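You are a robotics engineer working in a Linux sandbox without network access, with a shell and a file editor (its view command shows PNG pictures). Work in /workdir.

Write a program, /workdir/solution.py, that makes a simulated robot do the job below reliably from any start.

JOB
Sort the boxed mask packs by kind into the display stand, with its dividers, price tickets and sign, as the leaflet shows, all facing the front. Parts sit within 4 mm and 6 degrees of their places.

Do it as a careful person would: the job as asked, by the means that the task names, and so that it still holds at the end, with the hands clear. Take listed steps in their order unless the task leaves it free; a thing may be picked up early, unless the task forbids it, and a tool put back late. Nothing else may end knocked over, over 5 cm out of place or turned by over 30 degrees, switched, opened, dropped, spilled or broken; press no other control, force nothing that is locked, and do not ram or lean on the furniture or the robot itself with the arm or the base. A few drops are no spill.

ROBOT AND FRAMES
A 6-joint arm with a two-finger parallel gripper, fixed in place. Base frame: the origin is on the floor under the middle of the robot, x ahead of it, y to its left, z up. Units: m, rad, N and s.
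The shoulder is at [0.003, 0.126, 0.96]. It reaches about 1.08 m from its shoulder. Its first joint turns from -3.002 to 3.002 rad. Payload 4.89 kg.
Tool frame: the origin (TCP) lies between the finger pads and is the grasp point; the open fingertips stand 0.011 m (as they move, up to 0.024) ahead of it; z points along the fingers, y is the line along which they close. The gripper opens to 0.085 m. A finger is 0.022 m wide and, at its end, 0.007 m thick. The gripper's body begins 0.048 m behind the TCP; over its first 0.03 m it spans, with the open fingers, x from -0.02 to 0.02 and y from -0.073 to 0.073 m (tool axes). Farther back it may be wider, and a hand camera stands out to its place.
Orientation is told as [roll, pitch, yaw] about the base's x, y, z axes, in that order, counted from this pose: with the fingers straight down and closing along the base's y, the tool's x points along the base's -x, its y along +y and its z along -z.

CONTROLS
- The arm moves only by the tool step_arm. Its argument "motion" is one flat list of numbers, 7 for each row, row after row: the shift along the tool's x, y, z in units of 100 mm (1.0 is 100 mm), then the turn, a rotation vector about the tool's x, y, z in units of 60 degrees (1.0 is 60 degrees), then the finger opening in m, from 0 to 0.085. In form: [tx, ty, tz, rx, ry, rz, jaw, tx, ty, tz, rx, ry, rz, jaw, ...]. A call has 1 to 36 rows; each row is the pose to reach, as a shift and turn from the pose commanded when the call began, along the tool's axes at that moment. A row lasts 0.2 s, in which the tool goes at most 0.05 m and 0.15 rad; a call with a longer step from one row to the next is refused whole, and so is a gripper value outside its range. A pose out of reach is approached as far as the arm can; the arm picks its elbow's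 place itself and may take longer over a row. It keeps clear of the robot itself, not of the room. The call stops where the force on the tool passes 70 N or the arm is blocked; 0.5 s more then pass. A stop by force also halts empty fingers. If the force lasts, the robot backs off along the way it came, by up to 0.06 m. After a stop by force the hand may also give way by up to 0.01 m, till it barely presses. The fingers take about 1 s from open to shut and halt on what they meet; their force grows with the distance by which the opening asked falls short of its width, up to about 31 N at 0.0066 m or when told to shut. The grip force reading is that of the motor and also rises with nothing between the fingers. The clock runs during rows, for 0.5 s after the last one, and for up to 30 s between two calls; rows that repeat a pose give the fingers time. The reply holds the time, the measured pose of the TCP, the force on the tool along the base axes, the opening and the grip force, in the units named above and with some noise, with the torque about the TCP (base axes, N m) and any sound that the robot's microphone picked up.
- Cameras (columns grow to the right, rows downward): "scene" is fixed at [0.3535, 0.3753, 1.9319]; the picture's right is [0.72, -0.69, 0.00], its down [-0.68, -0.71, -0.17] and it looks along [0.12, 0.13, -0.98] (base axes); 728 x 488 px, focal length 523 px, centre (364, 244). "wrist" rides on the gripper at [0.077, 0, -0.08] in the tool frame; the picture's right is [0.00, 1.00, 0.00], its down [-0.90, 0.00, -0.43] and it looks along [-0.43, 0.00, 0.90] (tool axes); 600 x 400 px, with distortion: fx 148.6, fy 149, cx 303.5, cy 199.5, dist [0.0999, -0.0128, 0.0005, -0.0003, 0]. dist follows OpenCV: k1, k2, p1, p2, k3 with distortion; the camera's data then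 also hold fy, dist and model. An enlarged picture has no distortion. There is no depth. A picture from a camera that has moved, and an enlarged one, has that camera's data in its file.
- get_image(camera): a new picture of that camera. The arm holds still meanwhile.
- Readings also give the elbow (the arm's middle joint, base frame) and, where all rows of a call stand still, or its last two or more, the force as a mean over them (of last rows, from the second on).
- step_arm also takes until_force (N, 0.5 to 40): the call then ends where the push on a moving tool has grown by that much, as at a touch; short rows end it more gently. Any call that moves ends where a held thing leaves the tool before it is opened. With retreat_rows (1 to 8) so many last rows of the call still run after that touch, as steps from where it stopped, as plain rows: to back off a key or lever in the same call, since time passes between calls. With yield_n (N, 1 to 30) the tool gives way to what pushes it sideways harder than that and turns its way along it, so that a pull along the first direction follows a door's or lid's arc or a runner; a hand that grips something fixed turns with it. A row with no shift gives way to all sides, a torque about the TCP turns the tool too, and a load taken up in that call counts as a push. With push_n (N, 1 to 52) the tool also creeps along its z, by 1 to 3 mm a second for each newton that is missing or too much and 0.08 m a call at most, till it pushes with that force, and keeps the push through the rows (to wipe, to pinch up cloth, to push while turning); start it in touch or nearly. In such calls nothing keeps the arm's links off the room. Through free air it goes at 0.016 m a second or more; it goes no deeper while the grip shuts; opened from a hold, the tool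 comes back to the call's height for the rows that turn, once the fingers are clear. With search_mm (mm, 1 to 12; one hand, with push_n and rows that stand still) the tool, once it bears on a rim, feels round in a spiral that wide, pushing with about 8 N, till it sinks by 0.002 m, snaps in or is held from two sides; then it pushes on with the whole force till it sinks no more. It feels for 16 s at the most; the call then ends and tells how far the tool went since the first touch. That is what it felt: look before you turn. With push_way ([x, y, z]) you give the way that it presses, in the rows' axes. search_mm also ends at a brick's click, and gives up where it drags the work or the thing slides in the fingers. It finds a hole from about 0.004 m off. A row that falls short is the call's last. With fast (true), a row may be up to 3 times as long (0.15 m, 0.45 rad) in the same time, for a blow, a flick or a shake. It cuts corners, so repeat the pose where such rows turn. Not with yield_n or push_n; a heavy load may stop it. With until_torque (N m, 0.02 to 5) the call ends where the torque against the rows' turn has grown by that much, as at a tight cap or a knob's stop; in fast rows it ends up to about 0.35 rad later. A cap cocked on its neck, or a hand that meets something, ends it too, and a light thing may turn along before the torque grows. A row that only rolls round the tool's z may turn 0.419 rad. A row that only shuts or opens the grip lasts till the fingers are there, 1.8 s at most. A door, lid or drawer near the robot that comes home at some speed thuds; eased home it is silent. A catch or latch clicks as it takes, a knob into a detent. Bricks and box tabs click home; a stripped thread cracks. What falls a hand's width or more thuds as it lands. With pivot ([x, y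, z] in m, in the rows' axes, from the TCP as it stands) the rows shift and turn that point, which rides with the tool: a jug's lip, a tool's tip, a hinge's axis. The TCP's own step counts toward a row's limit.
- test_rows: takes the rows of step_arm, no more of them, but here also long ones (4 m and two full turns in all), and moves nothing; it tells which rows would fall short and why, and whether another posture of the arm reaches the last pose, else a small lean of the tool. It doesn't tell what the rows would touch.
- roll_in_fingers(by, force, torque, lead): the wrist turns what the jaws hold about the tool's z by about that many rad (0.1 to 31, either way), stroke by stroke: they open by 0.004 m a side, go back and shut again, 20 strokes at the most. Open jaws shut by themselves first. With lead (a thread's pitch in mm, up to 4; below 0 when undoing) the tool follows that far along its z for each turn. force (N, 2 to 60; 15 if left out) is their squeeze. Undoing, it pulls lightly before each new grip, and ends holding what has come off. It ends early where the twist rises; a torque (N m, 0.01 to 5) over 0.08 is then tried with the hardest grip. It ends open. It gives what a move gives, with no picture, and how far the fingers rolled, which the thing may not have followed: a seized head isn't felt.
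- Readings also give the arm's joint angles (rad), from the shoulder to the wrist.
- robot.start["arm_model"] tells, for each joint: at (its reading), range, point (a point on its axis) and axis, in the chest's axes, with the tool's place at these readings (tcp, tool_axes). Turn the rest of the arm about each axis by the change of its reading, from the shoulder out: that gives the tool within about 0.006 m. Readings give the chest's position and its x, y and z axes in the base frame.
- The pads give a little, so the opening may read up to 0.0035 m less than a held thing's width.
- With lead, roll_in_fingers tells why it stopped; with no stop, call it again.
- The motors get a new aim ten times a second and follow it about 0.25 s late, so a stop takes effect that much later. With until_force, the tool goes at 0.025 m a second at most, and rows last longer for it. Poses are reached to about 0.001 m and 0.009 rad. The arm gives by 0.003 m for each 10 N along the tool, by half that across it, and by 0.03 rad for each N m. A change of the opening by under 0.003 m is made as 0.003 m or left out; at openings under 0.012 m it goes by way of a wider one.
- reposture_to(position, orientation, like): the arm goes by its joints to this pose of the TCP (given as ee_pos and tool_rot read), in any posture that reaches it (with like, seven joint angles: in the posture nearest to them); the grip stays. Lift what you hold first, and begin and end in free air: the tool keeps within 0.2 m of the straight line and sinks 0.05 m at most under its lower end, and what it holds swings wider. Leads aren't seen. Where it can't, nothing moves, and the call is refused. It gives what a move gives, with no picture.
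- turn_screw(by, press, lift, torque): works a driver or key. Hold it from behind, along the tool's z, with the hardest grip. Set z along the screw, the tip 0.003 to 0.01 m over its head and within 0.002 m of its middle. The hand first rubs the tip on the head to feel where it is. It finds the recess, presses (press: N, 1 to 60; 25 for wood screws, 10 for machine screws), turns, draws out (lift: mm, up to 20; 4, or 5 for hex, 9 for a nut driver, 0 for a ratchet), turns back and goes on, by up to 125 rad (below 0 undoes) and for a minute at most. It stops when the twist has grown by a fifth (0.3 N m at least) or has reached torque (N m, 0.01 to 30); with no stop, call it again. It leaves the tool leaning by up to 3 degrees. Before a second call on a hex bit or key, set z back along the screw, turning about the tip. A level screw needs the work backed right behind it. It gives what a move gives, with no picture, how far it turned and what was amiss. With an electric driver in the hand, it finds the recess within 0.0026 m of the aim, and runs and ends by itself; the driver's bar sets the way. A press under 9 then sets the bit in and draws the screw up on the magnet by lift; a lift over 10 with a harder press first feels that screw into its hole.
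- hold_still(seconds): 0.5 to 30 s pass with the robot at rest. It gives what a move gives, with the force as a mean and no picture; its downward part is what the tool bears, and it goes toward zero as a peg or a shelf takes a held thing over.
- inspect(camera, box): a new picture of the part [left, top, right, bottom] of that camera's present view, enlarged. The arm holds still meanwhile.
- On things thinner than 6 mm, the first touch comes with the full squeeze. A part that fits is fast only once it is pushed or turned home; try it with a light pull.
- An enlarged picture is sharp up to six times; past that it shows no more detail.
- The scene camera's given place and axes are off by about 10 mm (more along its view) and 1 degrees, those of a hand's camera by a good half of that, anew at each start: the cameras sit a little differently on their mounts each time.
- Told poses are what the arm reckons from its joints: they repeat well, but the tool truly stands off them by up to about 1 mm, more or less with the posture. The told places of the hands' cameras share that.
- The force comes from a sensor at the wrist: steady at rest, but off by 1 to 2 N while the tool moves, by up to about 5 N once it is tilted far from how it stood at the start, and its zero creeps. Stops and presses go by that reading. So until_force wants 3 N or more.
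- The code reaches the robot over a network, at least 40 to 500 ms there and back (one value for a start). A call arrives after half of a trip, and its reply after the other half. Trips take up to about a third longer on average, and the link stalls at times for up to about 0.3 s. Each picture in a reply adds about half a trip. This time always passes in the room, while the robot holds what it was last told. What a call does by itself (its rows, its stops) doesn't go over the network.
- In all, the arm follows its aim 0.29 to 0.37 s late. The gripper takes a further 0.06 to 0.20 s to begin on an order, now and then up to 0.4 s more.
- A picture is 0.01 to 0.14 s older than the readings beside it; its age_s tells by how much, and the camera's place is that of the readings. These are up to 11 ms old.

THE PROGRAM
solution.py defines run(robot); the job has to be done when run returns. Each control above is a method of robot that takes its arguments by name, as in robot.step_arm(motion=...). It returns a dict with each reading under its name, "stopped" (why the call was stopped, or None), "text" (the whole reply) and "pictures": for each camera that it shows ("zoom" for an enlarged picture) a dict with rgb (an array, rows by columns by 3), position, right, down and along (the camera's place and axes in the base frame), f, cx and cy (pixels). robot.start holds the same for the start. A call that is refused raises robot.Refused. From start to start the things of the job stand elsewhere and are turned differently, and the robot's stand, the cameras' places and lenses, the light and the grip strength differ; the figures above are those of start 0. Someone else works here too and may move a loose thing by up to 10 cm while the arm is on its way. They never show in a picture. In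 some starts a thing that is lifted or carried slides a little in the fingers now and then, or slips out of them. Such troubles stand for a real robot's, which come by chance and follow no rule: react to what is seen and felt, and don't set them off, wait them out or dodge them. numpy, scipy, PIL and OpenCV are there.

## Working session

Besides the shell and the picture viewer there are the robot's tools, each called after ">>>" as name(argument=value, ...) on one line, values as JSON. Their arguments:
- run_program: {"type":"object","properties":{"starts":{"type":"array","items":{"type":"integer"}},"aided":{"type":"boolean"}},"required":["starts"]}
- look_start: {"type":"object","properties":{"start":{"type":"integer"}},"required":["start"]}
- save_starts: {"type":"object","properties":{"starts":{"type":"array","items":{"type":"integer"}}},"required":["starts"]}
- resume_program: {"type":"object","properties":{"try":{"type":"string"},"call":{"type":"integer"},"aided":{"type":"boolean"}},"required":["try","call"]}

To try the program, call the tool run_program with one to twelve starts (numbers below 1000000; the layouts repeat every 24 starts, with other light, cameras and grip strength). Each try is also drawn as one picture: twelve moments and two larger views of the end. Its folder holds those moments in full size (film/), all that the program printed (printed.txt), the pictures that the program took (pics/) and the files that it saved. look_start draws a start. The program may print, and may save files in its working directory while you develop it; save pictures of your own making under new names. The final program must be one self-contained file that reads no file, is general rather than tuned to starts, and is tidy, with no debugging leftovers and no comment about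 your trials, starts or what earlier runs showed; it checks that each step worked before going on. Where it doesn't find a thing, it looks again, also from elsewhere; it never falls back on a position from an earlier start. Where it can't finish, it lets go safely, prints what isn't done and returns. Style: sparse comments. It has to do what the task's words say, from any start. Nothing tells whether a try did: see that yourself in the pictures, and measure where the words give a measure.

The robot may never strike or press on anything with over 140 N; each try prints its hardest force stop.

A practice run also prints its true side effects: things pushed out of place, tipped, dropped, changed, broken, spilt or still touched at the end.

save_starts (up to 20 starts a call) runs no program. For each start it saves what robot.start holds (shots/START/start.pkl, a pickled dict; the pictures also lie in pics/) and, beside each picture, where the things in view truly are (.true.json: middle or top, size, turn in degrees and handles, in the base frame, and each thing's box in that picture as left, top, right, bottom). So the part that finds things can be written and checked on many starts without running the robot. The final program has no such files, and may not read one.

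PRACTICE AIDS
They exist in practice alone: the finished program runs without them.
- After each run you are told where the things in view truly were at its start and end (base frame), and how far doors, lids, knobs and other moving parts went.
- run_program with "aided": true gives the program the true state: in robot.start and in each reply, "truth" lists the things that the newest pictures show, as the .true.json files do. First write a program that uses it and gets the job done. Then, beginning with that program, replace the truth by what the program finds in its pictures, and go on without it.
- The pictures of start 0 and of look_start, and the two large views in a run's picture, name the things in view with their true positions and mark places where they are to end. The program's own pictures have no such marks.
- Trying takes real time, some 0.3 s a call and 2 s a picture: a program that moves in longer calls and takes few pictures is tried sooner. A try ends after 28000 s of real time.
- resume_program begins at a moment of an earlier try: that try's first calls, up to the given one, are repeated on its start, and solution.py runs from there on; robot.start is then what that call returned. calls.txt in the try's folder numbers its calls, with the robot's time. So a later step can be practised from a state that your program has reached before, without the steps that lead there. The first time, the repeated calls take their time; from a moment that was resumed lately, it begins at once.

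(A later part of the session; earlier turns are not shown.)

```bash
cd /workdir; wc -l dev/p*.py; cat dev/build.sh
```

```text
  241 dev/p1_geo.py
  446 dev/p2_see.py
  159 dev/p3_arm.py
  487 dev/p4_job.py
 1333 total
#!/bin/bash
cd /workdir; cat dev/p1_geo.py dev/p2_see.py dev/p3_arm.py dev/p4_job.py > solution.py
for x in "$@"; do [ "$x" = debug ] && x=dev/dbg.py; cat $x >> solution.py; done
python -m py_compile solution.py && wc -l solution.py
```

```bash
cd /workdir; cat dev/p1_geo.py dev/p3_arm.py
```

```text
"""Fills the mask display stand in the order of its leaflet."""
import functools
import itertools

import cv2
import numpy as np
from scipy.ndimage import gaussian_filter1d, maximum_filter1d, median_filter
from scipy.optimize import least_squares
from scipy.spatial.transform import Rotation

MM = 0.001
DEG = np.pi / 180
TABLE = 0.74
KINDS = ("cloth", "kids", "pale", "pink")
LANE = 102.1
POCKETS = ((-35, 8), (3, 30), (41, 52))

inv = np.linalg.inv
norm = np.linalg.norm


# Geometry

def pose(shift=(0, 0, 0), turn=(0, 0, 0)):
    T = np.eye(4)
    T[:3, :3] = Rotation.from_rotvec(turn).as_matrix()
    T[:3, 3] = shift
    return T


def spot(x=0, y=0, z=0, yaw=0):
    """A pose from millimetres and a turn about z."""
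    return pose(np.array([x, y, z]) * MM, (0, 0, yaw))


def twist(T):
    return np.r_[T[:3, 3], Rotation.from_matrix(T[:3, :3]).as_rotvec()]


def apply(T, points):
    return np.asarray(points) @ T[:3, :3].T + T[:3, 3]


def raised(T, height):
    return pose((0, 0, height)) @ T


def turned_about(T, point, turn):
    return pose(point, turn) @ pose(-np.asarray(point)) @ T


def yaw_of(T):
    return np.arctan2(-T[0, 1], T[1, 1])


def level(T, height=TABLE):
    return pose((T[0, 3], T[1, 3], height), (0, 0, yaw_of(T)))


def rect(x0, x1, y0, y1, z):
    return [(x0, y0, z), (x1, y0, z), (x1, y1, z), (x0, y1, z)]


class Shape:
    """Convex solids and the edges that show on them; given in mm, kept in m."""

    def __init__(self):
        self.solids, self.faces, self.edges, self.holes = [], [], [], []

    def outline(self, ring):
        ring = np.array(ring) * MM
        self.edges += list(zip(ring, np.roll(ring, -1, 0)))
        return self

    def hole(self, *bounds):
        self.holes.append(np.array(rect(*bounds)) * MM)
        return self.outline(rect(*bounds))

    def loft(self, *rings):
        for ring in rings:
            self.outline(ring)
        rings = np.array(rings, float) * MM
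        faces = [rings[0], rings[-1]]
        for a, b in zip(rings, rings[1:]):
            faces += [np.array([a[i - 1], a[i], b[i], b[i - 1]]) for i in range(len(a))]
            self.edges += list(zip(a, b))
        planes = []
        for face in faces:
            n = np.cross(face, np.roll(face, -1, 0)).sum(0)
            n *= np.sign(n @ (face.mean(0) - rings.mean((0, 1)))) / norm(n)
            planes.append([*n, -n @ face.mean(0)])
        self.solids.append(np.array(planes))
        self.faces += faces
        return self

    def box(self, x0, x1, y0, y1, z0, z1):
        return self.loft(rect(x0, x1, y0, y1, z0), rect(x0, x1, y0, y1, z1))

    def along_x(self, x0, x1, profile):
        return self.loft(*[[(x, y, z) for y, z in profile] for x in (x0, x1)])

    def along_y(self, y0, y1, profile):
        return self.loft(*[[(x, y, z) for x, z in profile] for y in (y0, y1)])

    def corners(self):
        return np.unique(np.concatenate(self.faces), axis=0)

    def middle(self):
        return (self.corners.min(0) + self.corners.max(0)) / 2

    def edge_points(self):
        """Points every few mm along the edges, with the edges' directions."""
        points, directions = [], []
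        for a, b in self.edges:
            count = max(1, int(norm(b - a) / (4 * MM)))
            points += [a + (b - a) * (i + 0.5) / count for i in range(count)]
            directions += [(b - a) / norm(b - a)] * count
        return np.array(points), np.array(directions)

    def face_points(self):
        rng, points = np.random.default_rng(0), []
        for face in self.faces:
            for b, c in zip(face[1:], face[2:]):
                area = np.cross(b - face[0], c - face[0]) * (1, 1, 3)
                count = rng.poisson(norm(area) / (12 * MM) ** 2)
                points.append(rng.dirichlet((1, 1, 1), count) @ [face[0], b, c])
        return np.concatenate(points)

    def points(self):
        faces = self.face_points
        for hole in self.holes:
            faces = faces[((faces < hole.min(0) - MM) | (faces > hole.max(0) + MM)).any(1)]
        return np.r_[self.edge_points[0], faces]

    def hides(self, eye, points):
        out = np.zeros(len(points), bool)
        for planes in self.solids:
            a = planes[:, :3] @ eye + planes[:, 3] + 0.3 * MM
            b = points @ planes[:, :3].T + planes[:, 3] + 0.3 * MM
            t = a / np.where(a == b, 1e-12, a - b)
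            enter = np.where(a > 0, np.where(b < 0, t, 2.0), 0.0).max(1)
            leave = np.where((a <= 0) & (b > 0), t, 1.0).min(1)
            out |= enter < leave
        return out

    def gap(self, points):
        """Least distance of the points from the solids, below zero inside."""
        return min((points @ s[:, :3].T + s[:, 3]).max(1).min(initial=1.0) for s in self.solids)


def stand_shape():
    s = Shape().box(-206.5, 206.5, -90.7, 90.7, 0, 8)
    for side in (-1, 1):
        s.along_x(side * 202.8, side * 206.5, [(-54, 8), (60, 8), (60, 100), (-54, 52)])
    s.along_x(-202.8, 202.8, [(-54, 8), (-45.5, 8), (-45.5, 39), (-47.4, 42), (-54, 42)])
    s.along_x(-202.8, 202.8, [(60, 8), (51.5, 8), (51.5, 83), (53.4, 86), (60, 86)])
    for lane in range(4):
        x0 = max((lane - 2) * LANE + 2.1, -202.8)
        x1 = min((lane - 1) * LANE - 2.1, 202.8)
        for y, floor in POCKETS[:2]:
            s.loft(rect(x0, x1, y + 10.5, y + 27.5, floor), rect(x0, x1, y + 10.5, y + 27.5, floor + 45),
                   rect(x0 + 2, x1 - 2, y + 12.4, y + 25.6, floor + 48.2))
            s.box(x0, x1, y + 27.5, y + 48.5, 8, floor + 22)
        x = (lane - 1.5) * LANE
        s.hole(x - 30.2, x + 30.2, -84.1, -77.9, 21)
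    s.box(-200.3, 200.3, -89, -73, 8, 21)
    return s.box(-24, 24, 74, 90, 8, 190).hole(-16.3, 16.3, 77.3, 86.7, 190)


def rack_shape():
    s = Shape().box(-180.6, 180.6, -50.4, 50.4, 0, 2)
    s.box(-175, 175, -46.8, -29.2, 2, 16.8).box(-175, 175, -8.8, 8.8, 2, 24.8)
    for x in (-135, -45, 45, 135):
        s.hole(x - 30.7, x + 30.7, -41.4, -34.6, 16.8)
    for x in (-120, 0, 120):
        s.hole(x - 50.2, x + 50.2, -3.5, 3.5, 24.8)
    return s.box(-40, 40, 29.3, 46.7, 2, 33.3)


def tray_shape():
    s = Shape().box(-55, 55, -130, 130, 0, 42)
    for y in np.arange(-2.5, 3) * 43:
        s.hole(-51, 51, y - 12.2, y + 12.2, 42)
    return s


@functools.lru_cache(None)
def finger_shape(opening_mm):
    s, half = Shape(), opening_mm / 2
    tip = fingertip(opening_mm * MM) / MM
    for side in (-1, 1):
        def ring(width, inner, outer, z):
            return rect(-width, width, side * inner, side * outer, z)
        s.loft(ring(11, half, half + 7, tip), ring(11, half, half + 13, tip - 37))
        s.loft(ring(14, half + 1, half + 13, tip - 37), ring(14, half + 1, half + 30, tip - 49))
        s.loft(ring(20, half + 2, half + 30, tip - 49), ring(20, 5, 70, -62))
    return s.box(-20, 20, -73, 73, -78, -62).box(-20, 20, -42, 42, -62, -48)


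def fingertip(opening):
    """How far the fingertips stand ahead of the TCP."""
    return np.sqrt(0.0575 ** 2 - (opening / 2 - 0.0055) ** 2) - 0.033


STAND, RACK, TRAY = stand_shape(), rack_shape(), tray_shape()
PACK = Shape().box(-46.8, 46.8, -8.8, 8.8, 0, 135)
DIVIDER = Shape().along_y(-1.5, 1.5, [(-47.4, 0), (47.4, 0), (47.4, 108.3), (40, 113), (-47.4, 70)])
TICKET = Shape().box(-27.8, 27.8, -1.4, 1.4, 0, 43.8)
SIGN = Shape().box(-100, 100, -1.9, 1.9, 25.8, 84.8).box(-13, 13, -1.9, 1.9, 0, 25.8)
PALM = Shape().box(-38, 38, -70, 70, -95, -78).box(-42, 42, -45, 45, -190, -95)
PALM.box(38, 102, -22, 22, -118, -68)


class Thing:
    """A shape whose pose is kept relative to whatever carries it. Its front is its -y side."""

    def __init__(self, name, shape, paint, parent=None, local=np.eye(4)):
        self.name, self.shape, self.paint = name, shape, paint
        self.parent, self.local, self.colour = parent, local, None

    @property
    def T(self):
        return self.local if self.parent is None else self.parent.T @ self.local

    @T.setter
    def T(self, T):
        self.local = T if self.parent is None else inv(self.parent.T) @ T

    @property
    def corners(self):
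        return apply(self.T, self.shape.corners)

    def move_to(self, parent):
        T = self.T
        self.parent = parent
        self.T = T


# Moving

DOWN = pose(turn=(0, np.pi, 0))
CAMERA = spot(77, 0, -79.4, 90 * DEG) @ pose(turn=(-0.445, 0, 0))
CLEAR = TABLE + 0.21
SPAN = 0.8145


class Trouble(Exception):
    """A step did not work."""


class Moved(Trouble):
    """A holder has been found anew."""


class Arm:
    def __init__(self, robot, stand):
        self.robot, self.stand, start = robot, stand, robot.start
        self.shoulder = np.add(start["chest position"], start["arm_model"]["point"][0])
        self.hand = Thing("hand", finger_shape(85), None)
        self.offset, self.jaw, self.top, self.berth = np.zeros(3), 0.085, CLEAR, 0.0
        self.note(start)

    def note(self, reply):
        turn = Rotation.from_euler("xyz", reply["tool_rot"]).as_rotvec()
        self.hand.T = pose(self.offset + reply["ee_pos"], turn) @ DOWN
        self.width, self.force = reply["gripper_width"], np.array(reply["contact_force"])
        self.hand.shape = finger_shape(round(self.width / MM))

    def wrist(self, position, axis):
        """The centres of the three wrist joints, from the hand inward."""
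        last = position - 0.2417 * axis
        x, y, _ = last - self.shoulder
        bearing = np.arctan2(y, x) - np.arcsin(min(0.127 / np.hypot(x, y), 1))
        side = np.array([-np.sin(bearing), np.cos(bearing), 0])
        link = np.cross(axis, side)
        middle = last - 0.1 * link / norm(link)
        return np.array([last, middle, middle - 0.127 * side])

    def span(self, T):
        return norm(self.wrist(T[:3, 3], T[:3, 2])[2] - self.shoulder)

    def cramped(self, T):
        """Whether the wrist is so near the shoulder that the arm would meet the robot's body."""
        x, y, z = self.wrist(T[:3, 3], T[:3, 2])[2] - self.shoulder
        least = np.interp(z, (-0.25, -0.08, 0.15, 0.2, 0.3, 0.4), (0.34, 0.185, 0.185, 0.228, 0.272, 0.295))
        return np.hypot(x, y) < least + self.berth

    def roll(self, T):
        """The angle of the last joint."""
        last, middle, _ = self.wrist(T[:3, 3], T[:3, 2])
        return np.arctan2((last - middle) @ T[:3, 1], (middle - last) @ T[:3, 0])

    def rolled(self, position, axis, roll):
        last, middle, _ = self.wrist(position, axis)
        link = (last - middle) / 0.1
        x = -np.cos(roll) * link - np.sin(roll) * np.cross(axis, link)
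        return pose(position, Rotation.from_matrix(np.stack([x, np.cross(axis, x), axis], 1)).as_rotvec())

    def leaned(self, T, pivot):
        """The pose, leaned about the pivot toward the stand's front as far as the reach needs."""
        for lean in np.arange(0, 0.9, 0.005):
            leaning = turned_about(T, pivot, lean * self.stand.T[:3, 0])
            if self.span(leaning) <= SPAN:
                break
        return leaning

    def roomy(self, T):
        """The pose, shifted away from the robot as far as the arm needs."""
        while self.cramped(T) and norm(T[:2, 3]) < 0.7:
            T = pose(0.01 * T[:3, 3] * (1, 1, 0) / norm(T[:2, 3])) @ T
        return T

    def lowest(self, T, outline):
        """The lowest point of the hand, the wrist and an outline given in the tool's frame."""
        points = np.r_[apply(T, outline), apply(T, PALM.corners), self.wrist(T[:3, 3], T[:3, 2]) - (0, 0, 0.06)]
        return points[points[:, 2].argmin()]

    def shaft(self, T, outline, top=None):
        """Poses from this one straight up, until everything is above the top."""
        foot = apply(T, outline)
        foot = foot[foot[:, 2] < foot[:, 2].min() + 0.01].mean(0)
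        poses, height = [T], 0
        while (missing := (top or self.top) - self.lowest(poses[-1], outline)[2]) > 0.1 * MM:
            height += min(missing, 0.025)
            poses.append(self.leaned(raised(T, height), foot + (0, 0, height)))
        return poses

    def flight(self, goal, outline):
        """Poses to the goal that keep everything above the top and the last joint in its range."""
        up, down = self.shaft(self.hand.T, outline), self.shaft(goal, outline)[::-1]
        a, b, across = up[-1], down[0], []
        rolls = self.roll(a), self.roll(b)
        count = int(max(norm(b[:3, 3] - a[:3, 3]) / 0.04,
                        np.hypot(rolls[1] - rolls[0], norm(b[:3, 2] - a[:3, 2])) / 0.1)) + 1
        for share in np.arange(1, count) / count:
            T = self.roomy(a + share * (b - a))
            T = self.rolled(T[:3, 3], T[:3, 2] / norm(T[:3, 2]), np.interp(share, (0, 1), rolls))
            across.append(self.shaft(self.leaned(T, self.lowest(T, outline)), outline)[-1])
        return up[1:] + across + down

    def clearance(self, T, opening, points):
        """How near the hand and wrist come to the points."""
        lowest = self.lowest(T, finger_shape(opening).corners)[2]
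        if self.span(T) > SPAN or self.cramped(T) or abs(self.roll(T)) > 2.95 or lowest < TABLE:
            return -1.0
        points = points[points[:, 2] > lowest - 0.01]
        local = apply(inv(T), points)
        local = local[(np.abs(local[:, :2]) < (0.115, 0.085)).all(1)]
        wrist = min(norm(points - joint, axis=1).min(initial=1) for joint in self.wrist(T[:3, 3], T[:3, 2]))
        return min(finger_shape(opening).gap(local), PALM.gap(local) - 4 * MM, wrist - 0.075)

    def move(self, poses, stride=0.04, **stops):
        """Goes through the poses; tells whether it came to the last."""
        rows, last = [], self.hand.T
        for T in poses:
            step = twist(inv(last) @ T)
            count = int(max(norm(step[:3]) / stride, norm(step[3:]) / 0.13)) + 1
            rows += [last @ pose(*np.split(step * (i + 1) / count, 2)) for i in range(count)]
            last = T
        rows.append(last)
        while rows:
            steps = [twist(inv(self.hand.T) @ T) for T in rows[:36]]
            steps = list(itertools.takewhile(lambda step: norm(step[3:]) < 2.8, steps))
            motion = [[*step[:3] * 10, *step[3:] / (60 * DEG), self.jaw] for step in steps]
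            reply = self.robot.step_arm(motion=np.ravel(motion).tolist(), **stops)
            self.note(reply)
            short = norm(self.hand.T[:3, 3] - rows[len(steps) - 1][:3, 3]) > 0.005
            if short and "robot's body" in reply["text"]:
                self.berth += 0.015
            if reply["stopped"] or short and (stops or len(rows) == 1 or "out of reach" in reply["text"]):
                return False
            rows = rows[len(steps) - short:]
        return True

    def set_jaw(self, opening):
        self.jaw = float(opening)
        self.note(self.robot.step_arm(motion=[0, 0, 0, 0, 0, 0, self.jaw] * 2))

    def picture(self, points):
        """An enlarged picture from the hand's camera that holds these points."""
        lens = self.robot.start["pictures"]["wrist"]
        p = apply(inv(self.hand.T @ CAMERA), points)
        xy = np.clip(p[:, :2] / np.maximum(p[:, 2:], 0.01), (-1.3, -1.1), (1.3, 1.1))
        r2 = (xy ** 2).sum(1, keepdims=True)
        uv = lens["f"] * xy * (1 + lens["dist"][0] * r2 + lens["dist"][1] * r2 ** 2) + (lens["cx"], lens["cy"])
        size = np.array(lens["rgb"].shape[1::-1])
        half = size / 2 * np.clip(1.12 * (np.ptp(uv, axis=0) / size).max(), 1 / 6, 0.8)
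        middle = np.clip((uv.min(0) + uv.max(0)) / 2, half, size - half)
        box = np.r_[middle - half, middle + half].round().astype(int).tolist()
        picture = self.robot.inspect(camera="wrist", box=box)["pictures"]["zoom"]
        # The camera's place, not the joints' reckoning, is what all that is seen is measured from.
        told = camera_pose(picture) @ inv(CAMERA)
        self.offset += told[:3, 3] - self.hand.T[:3, 3]
        self.hand.T = told
        return picture
```

```bash
cd /workdir; cat dev/p2_see.py
```

```text
# Seeing

# Log colour against the table's: brightness, red over green, blue over green.
PAINTS = {
    "table": (0, 0, 0), "stand": (-0.85, -0.11, 0.19), "rack": (-0.35, -0.02, 0.03),
    "wood": (-0.55, 0.27, -0.3), "divider": (-0.4, 0.08, -0.7), "sign": (-0.45, -0.3, 0.35),
    "cloth": (-0.88, 0.01, 0.03), "kids": (-0.35, -0.62, -0.18), "pale": (0.15, 0, 0.04),
    "pink": (-0.05, 0.55, 0.35),
}


def log_colour(rgb):
    r, g, b = np.moveaxis(np.log(np.asarray(rgb, np.float32) + 8), -1, 0)
    return np.stack([(r + g + b) / 3, r - g, b - g], -1)


def camera_pose(picture):
    axes = np.stack([picture["right"], picture["down"], picture["along"]], 1)
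    return pose(picture["position"], Rotation.from_matrix(axes).as_rotvec())


class View:
    """An undistorted picture, with the things that may hide something in it."""

    def __init__(self, picture, things, mount=np.eye(4)):
        self.rgb, self.things = picture["rgb"], things
        self.f, self.centre = picture["f"], np.array([picture["cx"], picture["cy"]]) - 0.5
        self.size = np.array(self.rgb.shape[1::-1])
        self.told = camera_pose(picture)
        self.T = self.told @ mount
        self.smooth = cv2.GaussianBlur(np.sqrt(self.rgb.astype(np.float32) + 4), (0, 0), 0.7)

    def project(self, points, T=np.eye(4)):
        p = apply(inv(self.T) @ T, points)
        return self.f * p[..., :2] / np.maximum(p[..., 2:], 1e-3) + self.centre

    def unhidden(self, points, things=None):
        free = np.ones(len(points), bool)
        for thing in self.things if things is None else things:
            back = inv(thing.T)
            free[free] = ~thing.shape.hides(apply(back, self.T[:3, 3]), apply(back, points[free]))
        return free

    def shows(self, points, things=None):
        uv = self.project(points)
        seen = ((uv > 5) & (uv < self.size - 6)).all(1)
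        seen[seen] = self.unhidden(points[seen], things)
        return seen

    def sample(self, image, uv):
        flat = uv.reshape(len(uv), -1, 2).astype(np.float32)
        values = cv2.remap(image, flat, None, cv2.INTER_LINEAR, borderMode=cv2.BORDER_REPLICATE)
        return values.reshape(uv.shape[:-1] + image.shape[2:])

    def blind(self):
        """The picture's border and what the gripper and its load cover."""
        mask = np.pad(np.zeros(self.size[::-1] - 2, np.uint8), 1, constant_values=1)
        for thing in self.things:
            for face in thing.shape.faces if (thing.parent or thing).name == "hand" else ():
                cv2.fillConvexPoly(mask, np.clip(self.project(face, thing.T), -5000, 5000).astype(np.int32), 1)
        return mask > 0

    def colours(self):
        colours = log_colour(cv2.GaussianBlur(self.rgb, (0, 0), 1))
        colours[self.blind] = np.median(colours[~self.blind], 0)
        return colours

    def edge_peaks(self, uv, normals, reach):
        """Offsets along the normals, and the strength of the edge that lies at each."""
        offsets = np.arange(-np.ceil(reach) - 1, np.ceil(reach) + 1.1, 0.5)
        across = offsets[:, None, None] * normals[:, None, None]
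        along = np.arange(-3, 4, 1.5)[:, None] * (normals[:, ::-1] * (1, -1))[:, None, None]
        strip = self.sample(self.smooth, uv[:, None, None] + across + along).mean(2)
        slope = norm(strip[:, 2:] - strip[:, :-2], axis=2)
        a, b, c = slope[:, :-2], slope[:, 1:-1], slope[:, 2:]
        peak = (b >= a) & (b > c) & (b > 0.2)
        exact = offsets[2:-2] + np.where(peak, 0.25 * (a - c) / np.minimum(a - 2 * b + c, -1e-6), 0)
        return exact, np.where(peak, b / (b + 0.5), 0)

    def nearest_edges(self, uv, normals, reach):
        offsets, strength = self.edge_peaks(uv, normals, reach)
        merit = strength * np.exp(-2 * (offsets / reach) ** 2)
        rows, best = np.arange(len(uv)), merit.argmax(1)
        return offsets[rows, best], strength[rows, best]


def likeness(colours, others, spread):
    off = (colours - np.float32(others)) / np.float32(spread)
    return 1 / (1 + np.einsum("...i,...i", off, off))


def paint_cost(colours, paint):
    """How unlike the paint the colours are, from 0 to 1."""
    spread = 0.113 + 0.424 * norm(PAINTS[paint][1:])
    return 1 - likeness(colours, PAINTS[paint], (0.354 if paint == "table" else 0.495, spread, spread))


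def paint_patches(view, group, count):
    """Points that show on the table beside a holder, on it and on its parts, in its frame."""
    rng, holder = np.random.default_rng(0), group[0]
    low, high = holder.shape.corners.min(0), holder.shape.corners.max(0)
    rim = np.c_[rng.uniform(low[:2] - 0.02, high[:2] + 0.02, (1500, 2)), np.zeros(1500)]
    rim = rim[((rim < low - 0.004) | (rim > high + 0.004))[:, :2].any(1)]
    patches = [("table", apply(holder.T, rim))]
    for thing in group:
        points = apply(thing.T, thing.shape.face_points)
        patches.append((thing.paint, points[points[:, 2] > TABLE + MM]))
    patches = [(paint, points[view.unhidden(points, group)]) for paint, points in patches]
    total = sum(len(points) ** 0.7 for _, points in patches)
    return [(paint, apply(inv(holder.T), rng.permutation(points)[:1 + int(count * len(points) ** 0.7 / total)]))
            for paint, points in patches if len(points)]


def colour_misfit(view, patches, places, yaw):
    total = 0
    for paint, points in patches:
        uv = view.project(places[:, None] + apply(spot(yaw=yaw), points))
        u, v = np.moveaxis(np.clip(uv + 0.5, 0, view.size - 1).astype(int), -1, 0)
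        colours, blind = view.colours[v, u], view.blind[v, u]
        if paint == "table":
            table = np.median(colours, 1, keepdims=True)
        off_table = paint_cost(colours - table, "table")
        costs = [off_table if paint == "table" else (paint_cost(colours - table, option) + 1 - off_table) / 2
                 for option in (KINDS if paint == "any" else [paint])]
        total += np.min([np.where(blind, 0.5, cost).sum(1) for cost in costs], 0)
    return total / sum(len(points) for _, points in patches)


def sweep_colours(view, group, radius, swing):
    """Shifts and turns a holder to where the picture's colours suit it best; gives the misfit."""
    holder = group[0]
    for step, turn, count in ((0.012, 6 * DEG, 160), (0.005, 2 * DEG, 500), (0.0015, 0.7 * DEG, 800)):
        patches = paint_patches(view, group, count)
        steps = np.arange(-round(radius / step), round(radius / step) + 1) * step
        places = holder.T[:3, 3] + [(x, y, 0) for x in steps for y in steps if np.hypot(x, y) < radius + step]
        found = []
        for yaw in yaw_of(holder.T) + np.arange(-round(swing / turn), round(swing / turn) + 1) * turn:
            misfit = colour_misfit(view, patches, places, yaw)
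            found.append((misfit.min(), yaw, *places[misfit.argmin()]))
        misfit, yaw, *place = min(found)
        holder.T = pose(place, (0, 0, yaw))
        radius, swing = 4 * step, 2 * turn
    return misfit


def wood_spots(view, centre):
    """The two places on the table round which most wood shows."""
    steps = np.arange(-0.7, 0.7, 0.004)
    grid = np.stack(np.meshgrid(centre[0] + steps, centre[1] + steps, [TABLE + 0.03]), -1)[:, :, 0]
    colours = view.sample(view.colours, view.project(grid))
    colours -= np.median(colours[100:-100, 100:-100], (0, 1))
    wood = (np.abs(colours[..., 1] - 0.3) < 0.11) & (np.abs(colours[..., 2] + 0.33) < 0.14)
    density = cv2.GaussianBlur(wood.astype(np.float32), (0, 0), 16)
    for _ in range(2):
        best = grid.reshape(-1, 3)[density.argmax()]
        density[norm(grid - best, axis=2) < 0.25] = 0
        yield best - (0, 0, 0.03)


def edge_probes(view, group, frame):
    """The group's edge points that show, in the given frame, and their normals in the picture."""
    points = np.concatenate([apply(t.T, t.shape.edge_points[0]) for t in group])
    directions = np.concatenate([t.shape.edge_points[1] @ t.T[:3, :3].T for t in group])
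    seen = view.shows(points)
    points, directions = points[seen], directions[seen]
    run = view.project(points + MM * directions) - view.project(points)
    length = norm(run, axis=1)
    keep = length > 0.2 * np.median(length) if len(length) else []
    return apply(inv(frame), points[keep]), (run[:, ::-1] * (1, -1) / length[:, None])[keep]


def edge_rates(view, frame, points, normals):
    """Pixels across each edge for a unit of each of the frame's six motions."""
    uv = view.project(points, frame)
    moved = [view.project(points, frame @ pose(d[:3], d[3:])) for d in 1e-5 * np.eye(6)]
    return uv, np.stack([((m - uv) * normals).sum(1) * 1e5 for m in moved], 1)


def best_step(probes, frame, sweep):
    """The motion on a grid that lays the most probes on edges."""
    chosen = []
    for view, points, normals in probes:
        uv, rates = edge_rates(view, frame, points, normals)
        share = (rates ** 2 / (rates ** 2).sum(0).clip(1e-9))[:, sweep > 0].sum(1) + 1e-9
        rows = np.random.default_rng(0).choice(len(uv), 300 // len(probes), p=share / share.sum())
        chosen.append((view, uv[rows], normals[rows], rates[rows]))
    rates = np.concatenate([rates for *_, rates in chosen])
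    counts = np.ceil(sweep * np.percentile(np.abs(rates), 90, axis=0) / 1.5)
    coarse = max(1, (np.prod(2 * counts + 1) / 1e5) ** (1 / (sweep > 0).sum()))
    counts = np.ceil(counts / coarse).astype(int)
    grid = np.array(list(itertools.product(*[np.arange(-n, n + 1) * s / max(n, 1) for n, s in zip(counts, sweep)])))
    reach = min(np.ceil((np.abs(rates) @ sweep).max()) + 2, 120)
    response = np.concatenate([view.edge_peaks(uv, normals, reach)[1] for view, uv, normals, _ in chosen])
    response = gaussian_filter1d(response, 2.2 * coarse, axis=1)
    middle, rows = response.shape[1] // 2, np.arange(len(rates))
    score = np.concatenate([
        response[rows, np.clip(2 * part @ rates.T + middle + 0.5, 0, 2 * middle).astype(int)].sum(1)
        for part in np.array_split(grid, len(grid) // 5000 + 1)])
    return grid[(score * (1 - 0.02 * ((grid / sweep.clip(1e-9)) ** 2).sum(1))).argmax()]


def align(views, group, sweep, slack, pivot=np.eye(4)):
    """Moves group[0] so that the group's edges lie on the pictures'; gives the share that do.

    sweep (how far to search) and slack (how far to trust the old pose) are in mm and degrees,
    along and about the axes of the pivot, a frame given in the thing's own.
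    """
    units = np.repeat((MM, DEG), 3)
    sweep, slack = units * sweep, units * slack
    thing, start, free = group[0], group[0].T @ pivot, slack > 0

    def showing():
        probes = [(view, *edge_probes(view, group, thing.T @ pivot)) for view in views]
        return [probe for probe in probes if len(probe[1]) >= 12]

    if not (probes := showing()):
        return 0.0
    step = best_step(probes, start, sweep)
    thing.T = start @ pose(step[:3], step[3:]) @ inv(pivot)
    if not (probes := showing()):
        return 0.0
    for reach in (4, 3, 2.5, 2, 2):
        found = []
        for view, points, normals in probes:
            uv, rates = edge_rates(view, thing.T @ pivot, points, normals)
            found.append((rates, *view.nearest_edges(uv, normals, reach)))
        rates, offsets, strength = map(np.concatenate, zip(*found))
        weighted = rates[:, free].T * strength / (1 + (3 * offsets / reach) ** 2)
        prior = slack[free] ** -2
        step[free] += np.linalg.solve(weighted @ rates[:, free] + np.diag(prior),
                                      weighted @ offsets - prior * step[free])
        thing.T = start @ pose(step[:3], step[3:]) @ inv(pivot)
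    weights = rates[:, sweep > 0] ** 2
    return float((((strength > 0) & (np.abs(offsets) < 1.5)) @ weights / weights.sum(0).clip(1e-9)).min())


def near_corners(part):
    """The upper and lower corner of a held part's narrow side on the camera's side."""
    corners = part.shape.corners
    end = corners[np.sign(part.local[0, 0]) * corners[:, 0] > corners[:, 0].max() - MM] * (1, 0, 1)
    return end[[end[:, 2].argmax(), end[:, 2].argmin()]]


def sight_angles(view, part, points, local=None):
    """Angles from the tool's axis, in the plane between the fingers, of the lines of sight to a held part's points."""
    ray = apply(part.local if local is None else local, points) - apply(inv(part.parent.T), view.T[:3, 3])
    return np.arctan2(ray[:, 0], ray[:, 2])


def corner_angles(views, part):
    """Sight angles of a held part's near corners: the first two steps in colour, going outward from the fingers.

    The views differ only in their background. An angle is infinite where its corner doesn't show.
    """
    top, foot = near_corners(part)
    outward = np.sign(top[0]) * np.array([MM, 0, 0])
    while np.diff(sight_angles(views[0], part, [top, foot])) < 0.05:
        foot = foot + 2 * outward
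    path = np.concatenate([np.linspace(top - 10 * outward, top, 50), np.linspace(top, foot, 50),
                           np.linspace(foot, foot + 40 * outward, 50)])
    known = sight_angles(views[0], part, path)
    angles = np.arange(known[0], known[-1], 1 / views[0].f)
    middle = np.stack([np.interp(angles, known, column) for column in path.T], 1)
    across = np.linspace(-0.4, 0.4, 21)[:, None] * (0, part.shape.corners[:, 1].max(), 0)
    found = []
    for veer in np.linspace(-1.5, 1.5, 7):
        line = middle + np.linspace(0.3, 1, len(middle))[:, None] * (0, veer * MM, 0)
        strips = np.array([view.sample(view.rgb.astype(np.float32), view.project(line[:, None] + across, part.T)).mean(1)
                           for view in views])
        slopes = gaussian_filter1d(strips, 1.5, axis=1, order=1)
        slopes = norm(slopes - median_filter(slopes, (1, 21, 1)), axis=2)
        slope = slopes.max(0)
        steps = np.flatnonzero((slope == maximum_filter1d(slope, 11)) & (slope > max(4 * np.median(slopes), 2.5)))
        changing = np.ptp(np.log(strips.mean(2) + 8), axis=0)
        if len(steps) and changing[steps[0] + 4:steps[0] + 14].mean() > 0.25:
            steps = steps[:1]
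        found.append(np.r_[angles[steps], -np.inf, -np.inf][:2])
    tops, feet = np.sort(found, 0).T
    return np.array([tops[3], feet[-2]])


def fit_corners(view, part, angles):
    """Slides and turns a held part between the fingers until its near corners lie at these sight angles."""
    seen = np.isfinite(angles)
    corners, angles, local = near_corners(part)[seen], angles[seen], part.local

    def moved(q):
        return turned_about(local, (0, 0, 0.008), (0, q[2], 0)) @ pose((q[0], 0, q[1]))

    def errors(q):
        return np.r_[(sight_angles(view, part, corners, moved(q)) - angles) / 0.003, q / (1.5 * MM, 8 * MM, 10 * DEG)]

    part.local = moved(least_squares(errors, np.zeros(3), x_scale=0.01).x)


def sighting(view, group):
    """Where the edges of a holder, already aligned, lie in a picture."""
    points, normals = edge_probes(view, group, group[0].T)
    uv = view.project(points, group[0].T)
    offsets, strength = view.nearest_edges(uv, normals, 2)
    found = strength > 0.3
    return view, group[0], points[found], normals[found], (uv + offsets[:, None] * normals)[found]


def calibrate(sightings):
    """The camera's error on its mount that, with the holders on the table, explains the sightings."""
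    holders = list(dict.fromkeys(holder for _, holder, *_ in sightings))
    starts = [holder.T for holder in holders]

    def errors(q):
        for holder, start, (x, y, yaw) in zip(holders, starts, q[6:].reshape(-1, 3)):
            holder.T = start @ pose((x, y, 0), (0, 0, yaw))
        out = []
        for view, holder, points, normals, uv in sightings:
            view.T = view.told @ pose(q[:3], q[3:6])
            out.append(((view.project(points, holder.T) - uv) * normals).sum(1))
        return out

    q = least_squares(lambda q: np.concatenate([*errors(q), q[:6] / 0.004]), np.zeros(6 + 3 * len(holders)),
                      loss="soft_l1", f_scale=0.7, x_scale=MM).x
    return pose(q[:3], q[3:6]), [np.median(np.abs(error)) for error in errors(q)]


def face_patch(view, part, xs, ys, zs):
    """Colours on a grid of a part's points, given in mm; NaN where they are hidden."""
    grid = np.stack(np.meshgrid(xs, ys, zs), -1).reshape(-1, 3)
    points = apply(part.T, grid * MM)
    colours = view.sample(view.rgb.astype(np.float32), view.project(points))
    colours[~view.shows(points)] = np.nan
    return colours.reshape(len(ys), len(xs), len(zs), 3)


def base_colour(view, part):
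    """The colour of a pack's top, or of a thin part's upper face."""
    x, y, top = part.shape.corners.max(0) / MM
    xs, ys, zs = np.linspace(-0.8 * x, 0.8 * x, 30), np.linspace(-5, 5, 5), [top]
    if part.shape is not PACK:
        ys = [y * np.sign(apply(inv(part.T), view.T[:3, 3])[1])]
        zs = (70 if part.shape is DIVIDER else top) - np.arange(2, 30)
    colours = face_patch(view, part, xs, ys, zs).reshape(-1, 3)
    colours = colours[~np.isnan(colours[:, 0])]
    return log_colour(np.median(colours, 0) if len(colours) else (0, 0, 0))


def title_contrast(view, pack):
    """How much busier the side that faces the camera is at the title's height than in the blank above it."""
    side = np.sign(apply(inv(pack.T), view.T[:3, 3])[1])
    busy = []
    for top in (130, 120):
        face = face_patch(view, pack, np.arange(-37, 37, 0.5), [side * 8.8], top - np.arange(0, 7.5, 0.5))[0]
        rows = face.reshape(len(face), 3, 5, 3).mean(2)
        detail = gaussian_filter1d(rows, 2, axis=0) - gaussian_filter1d(rows, 10, axis=0)
        busy.append(np.sqrt(np.mean(detail ** 2, (0, 2))))
    return np.nan_to_num(busy[1] / (busy[0].mean() + 0.2)).max()


def name_kinds(parts):
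    """Deals the parts out evenly among the kinds, by their colours."""
    share, left = len(parts) // len(KINDS), list(parts)
    for kind, measure in (("kids", (0, -1, 0)), ("pink", (0, 1, 1)), ("cloth", (-1, 0, 0)), ("pale", (1, 0, 0))):
        left.sort(key=lambda part: part.colour @ measure)
        for _ in range(share):
            left.pop().paint = kind


def print_bands(view, ticket):
    """How busy the side of a ticket that faces the camera is at its foot, its middle and its head."""
    side = np.sign(apply(inv(ticket.T), view.T[:3, 3])[1])
    face = np.log(face_patch(view, ticket, np.arange(-19, 19, 0.5), [side * 1.4], np.arange(44))[0].mean(2) + 8)
    busy = np.std(gaussian_filter1d(face, 1.5, axis=0) - gaussian_filter1d(face, 14, axis=0), axis=0)
    return side, np.array([busy[5:9].mean(), busy[19:26].mean(), busy[35:39].mean()])


def read_ticket(views, ticket):
    """Turns a tumbled ticket's pose so that it agrees with its print: a price, with a title above it."""
    readings = [print_bands(view, ticket) for view in views]
    readings = [reading for reading in readings if np.isfinite(reading[1][1])]
    if not readings:
        return
    side, (foot, middle, head) = min(readings, key=lambda reading: np.isnan(reading[1]).sum())
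    dbg("   print", side, np.round([foot, middle, head], 3))
    if (middle > 0.06) != (side < 0):
        ticket.local = ticket.local @ spot(yaw=np.pi)
    foot, head = np.nan_to_num([foot, head], nan=0.25 * middle)
    if middle > 0.06 and foot > head:
        ticket.local = turned_about(ticket.local, apply(ticket.local, TICKET.middle), np.pi * ticket.local[:3, 1])


class Ground:
    """Heights of the things' tops round a place on the table."""

    def __init__(self, things, place):
        self.origin, heights = place[:2] - 0.5, np.full((500, 500), TABLE, np.float32)
        faces = [apply(thing.T, face) for thing in things for face in thing.shape.faces]
        for face in sorted(faces, key=lambda face: face[:, 2].max()):
            cv2.fillConvexPoly(heights, self.cells(face).astype(np.int32), face[:, 2].max())
        self.heights = cv2.erode(heights, np.ones((3, 3)))

    def cells(self, points):
        return ((points[..., :2] - self.origin) / 0.002 + 0.5).astype(int)

    def rise(self, points):
        """How far each set of points has to be raised to rest on the ground."""
        cells = self.cells(points)
        return (self.heights[cells[..., 1], cells[..., 0]] - points[..., 2]).max(-1)


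def lying_turns(shape):
    """The ways in which a flat part may lie or lean; steeply it leans on one of its edges."""
    even = len(shape.corners) == 8
    for slope, ways, spins in ((0, 1, 24), (14, 8, 24), (30, 8, 24), (48, 24, 4), (68, 24, 4), (88, 24, 4)):
        for way, spin, side in itertools.product(range(ways), range(spins // (1 + even)), (1,) if even else (1, -1)):
            turn = Rotation.from_euler("zxz", (360 * spin / spins, slope, 360 * way / ways), degrees=True)
            yield pose(turn=turn.as_rotvec()) @ pose(turn=(side * 90 * DEG, 0, 0)) @ pose(-shape.middle)


def lying_poses(views, part, ground, frame, radius):
    """Resting poses round the frame's origin in which the part's colour fills its outline, the likeliest first."""
    shape = part.shape
    step = np.ptp(shape.corners, axis=0)[::2].min() / 9
    steps = np.arange(-radius, radius, step)
    places = apply(frame, [(x, y, 0) for x in steps for y in steps if np.hypot(x, y) < radius])
    points, directions = shape.edge_points
    rim = np.flatnonzero((points[:, 1] > 0) & (np.abs(directions[:, 1]) < 0.5))
    rim = rim[::len(rim) // 20]
    inward = np.cross(directions[rim], (0, 0.8 * step, 0))
    inward *= np.sign((inward * (shape.middle - points[rim])).sum(1, keepdims=True))
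    body = np.r_[shape.corners, shape.points[::len(shape.points) // 50]]
    found = []
    for turn in lying_turns(shape):
        turn = pose(turn=(0, 0, yaw_of(frame))) @ turn
        places[:, 2] += ground.rise(places[:, None] + apply(turn, body))
        face = points[rim] * (1, np.sign(turn[2, 1]), 1)
        probes = places[:, None, None] + apply(turn, [face + inward, face - inward])
        score = 0
        for view in views:
            inside, outside = np.moveaxis(view.sample(view.colours, view.project(probes)), 1, 0)
            mean = inside.mean(1, keepdims=True)
            edge = 1 - likeness(inside, outside, (0.1, 0.06, 0.06))
            score += (edge * likeness(inside, mean, (0.25, 0.15, 0.15))).mean(1) * likeness(mean, part.colour, (1.2, 0.4, 0.4))[:, 0]
        found.append((score.max(), pose(places[score.argmax()]) @ turn))
    return [T for _, T in sorted(found, key=lambda entry: -entry[0])]
```

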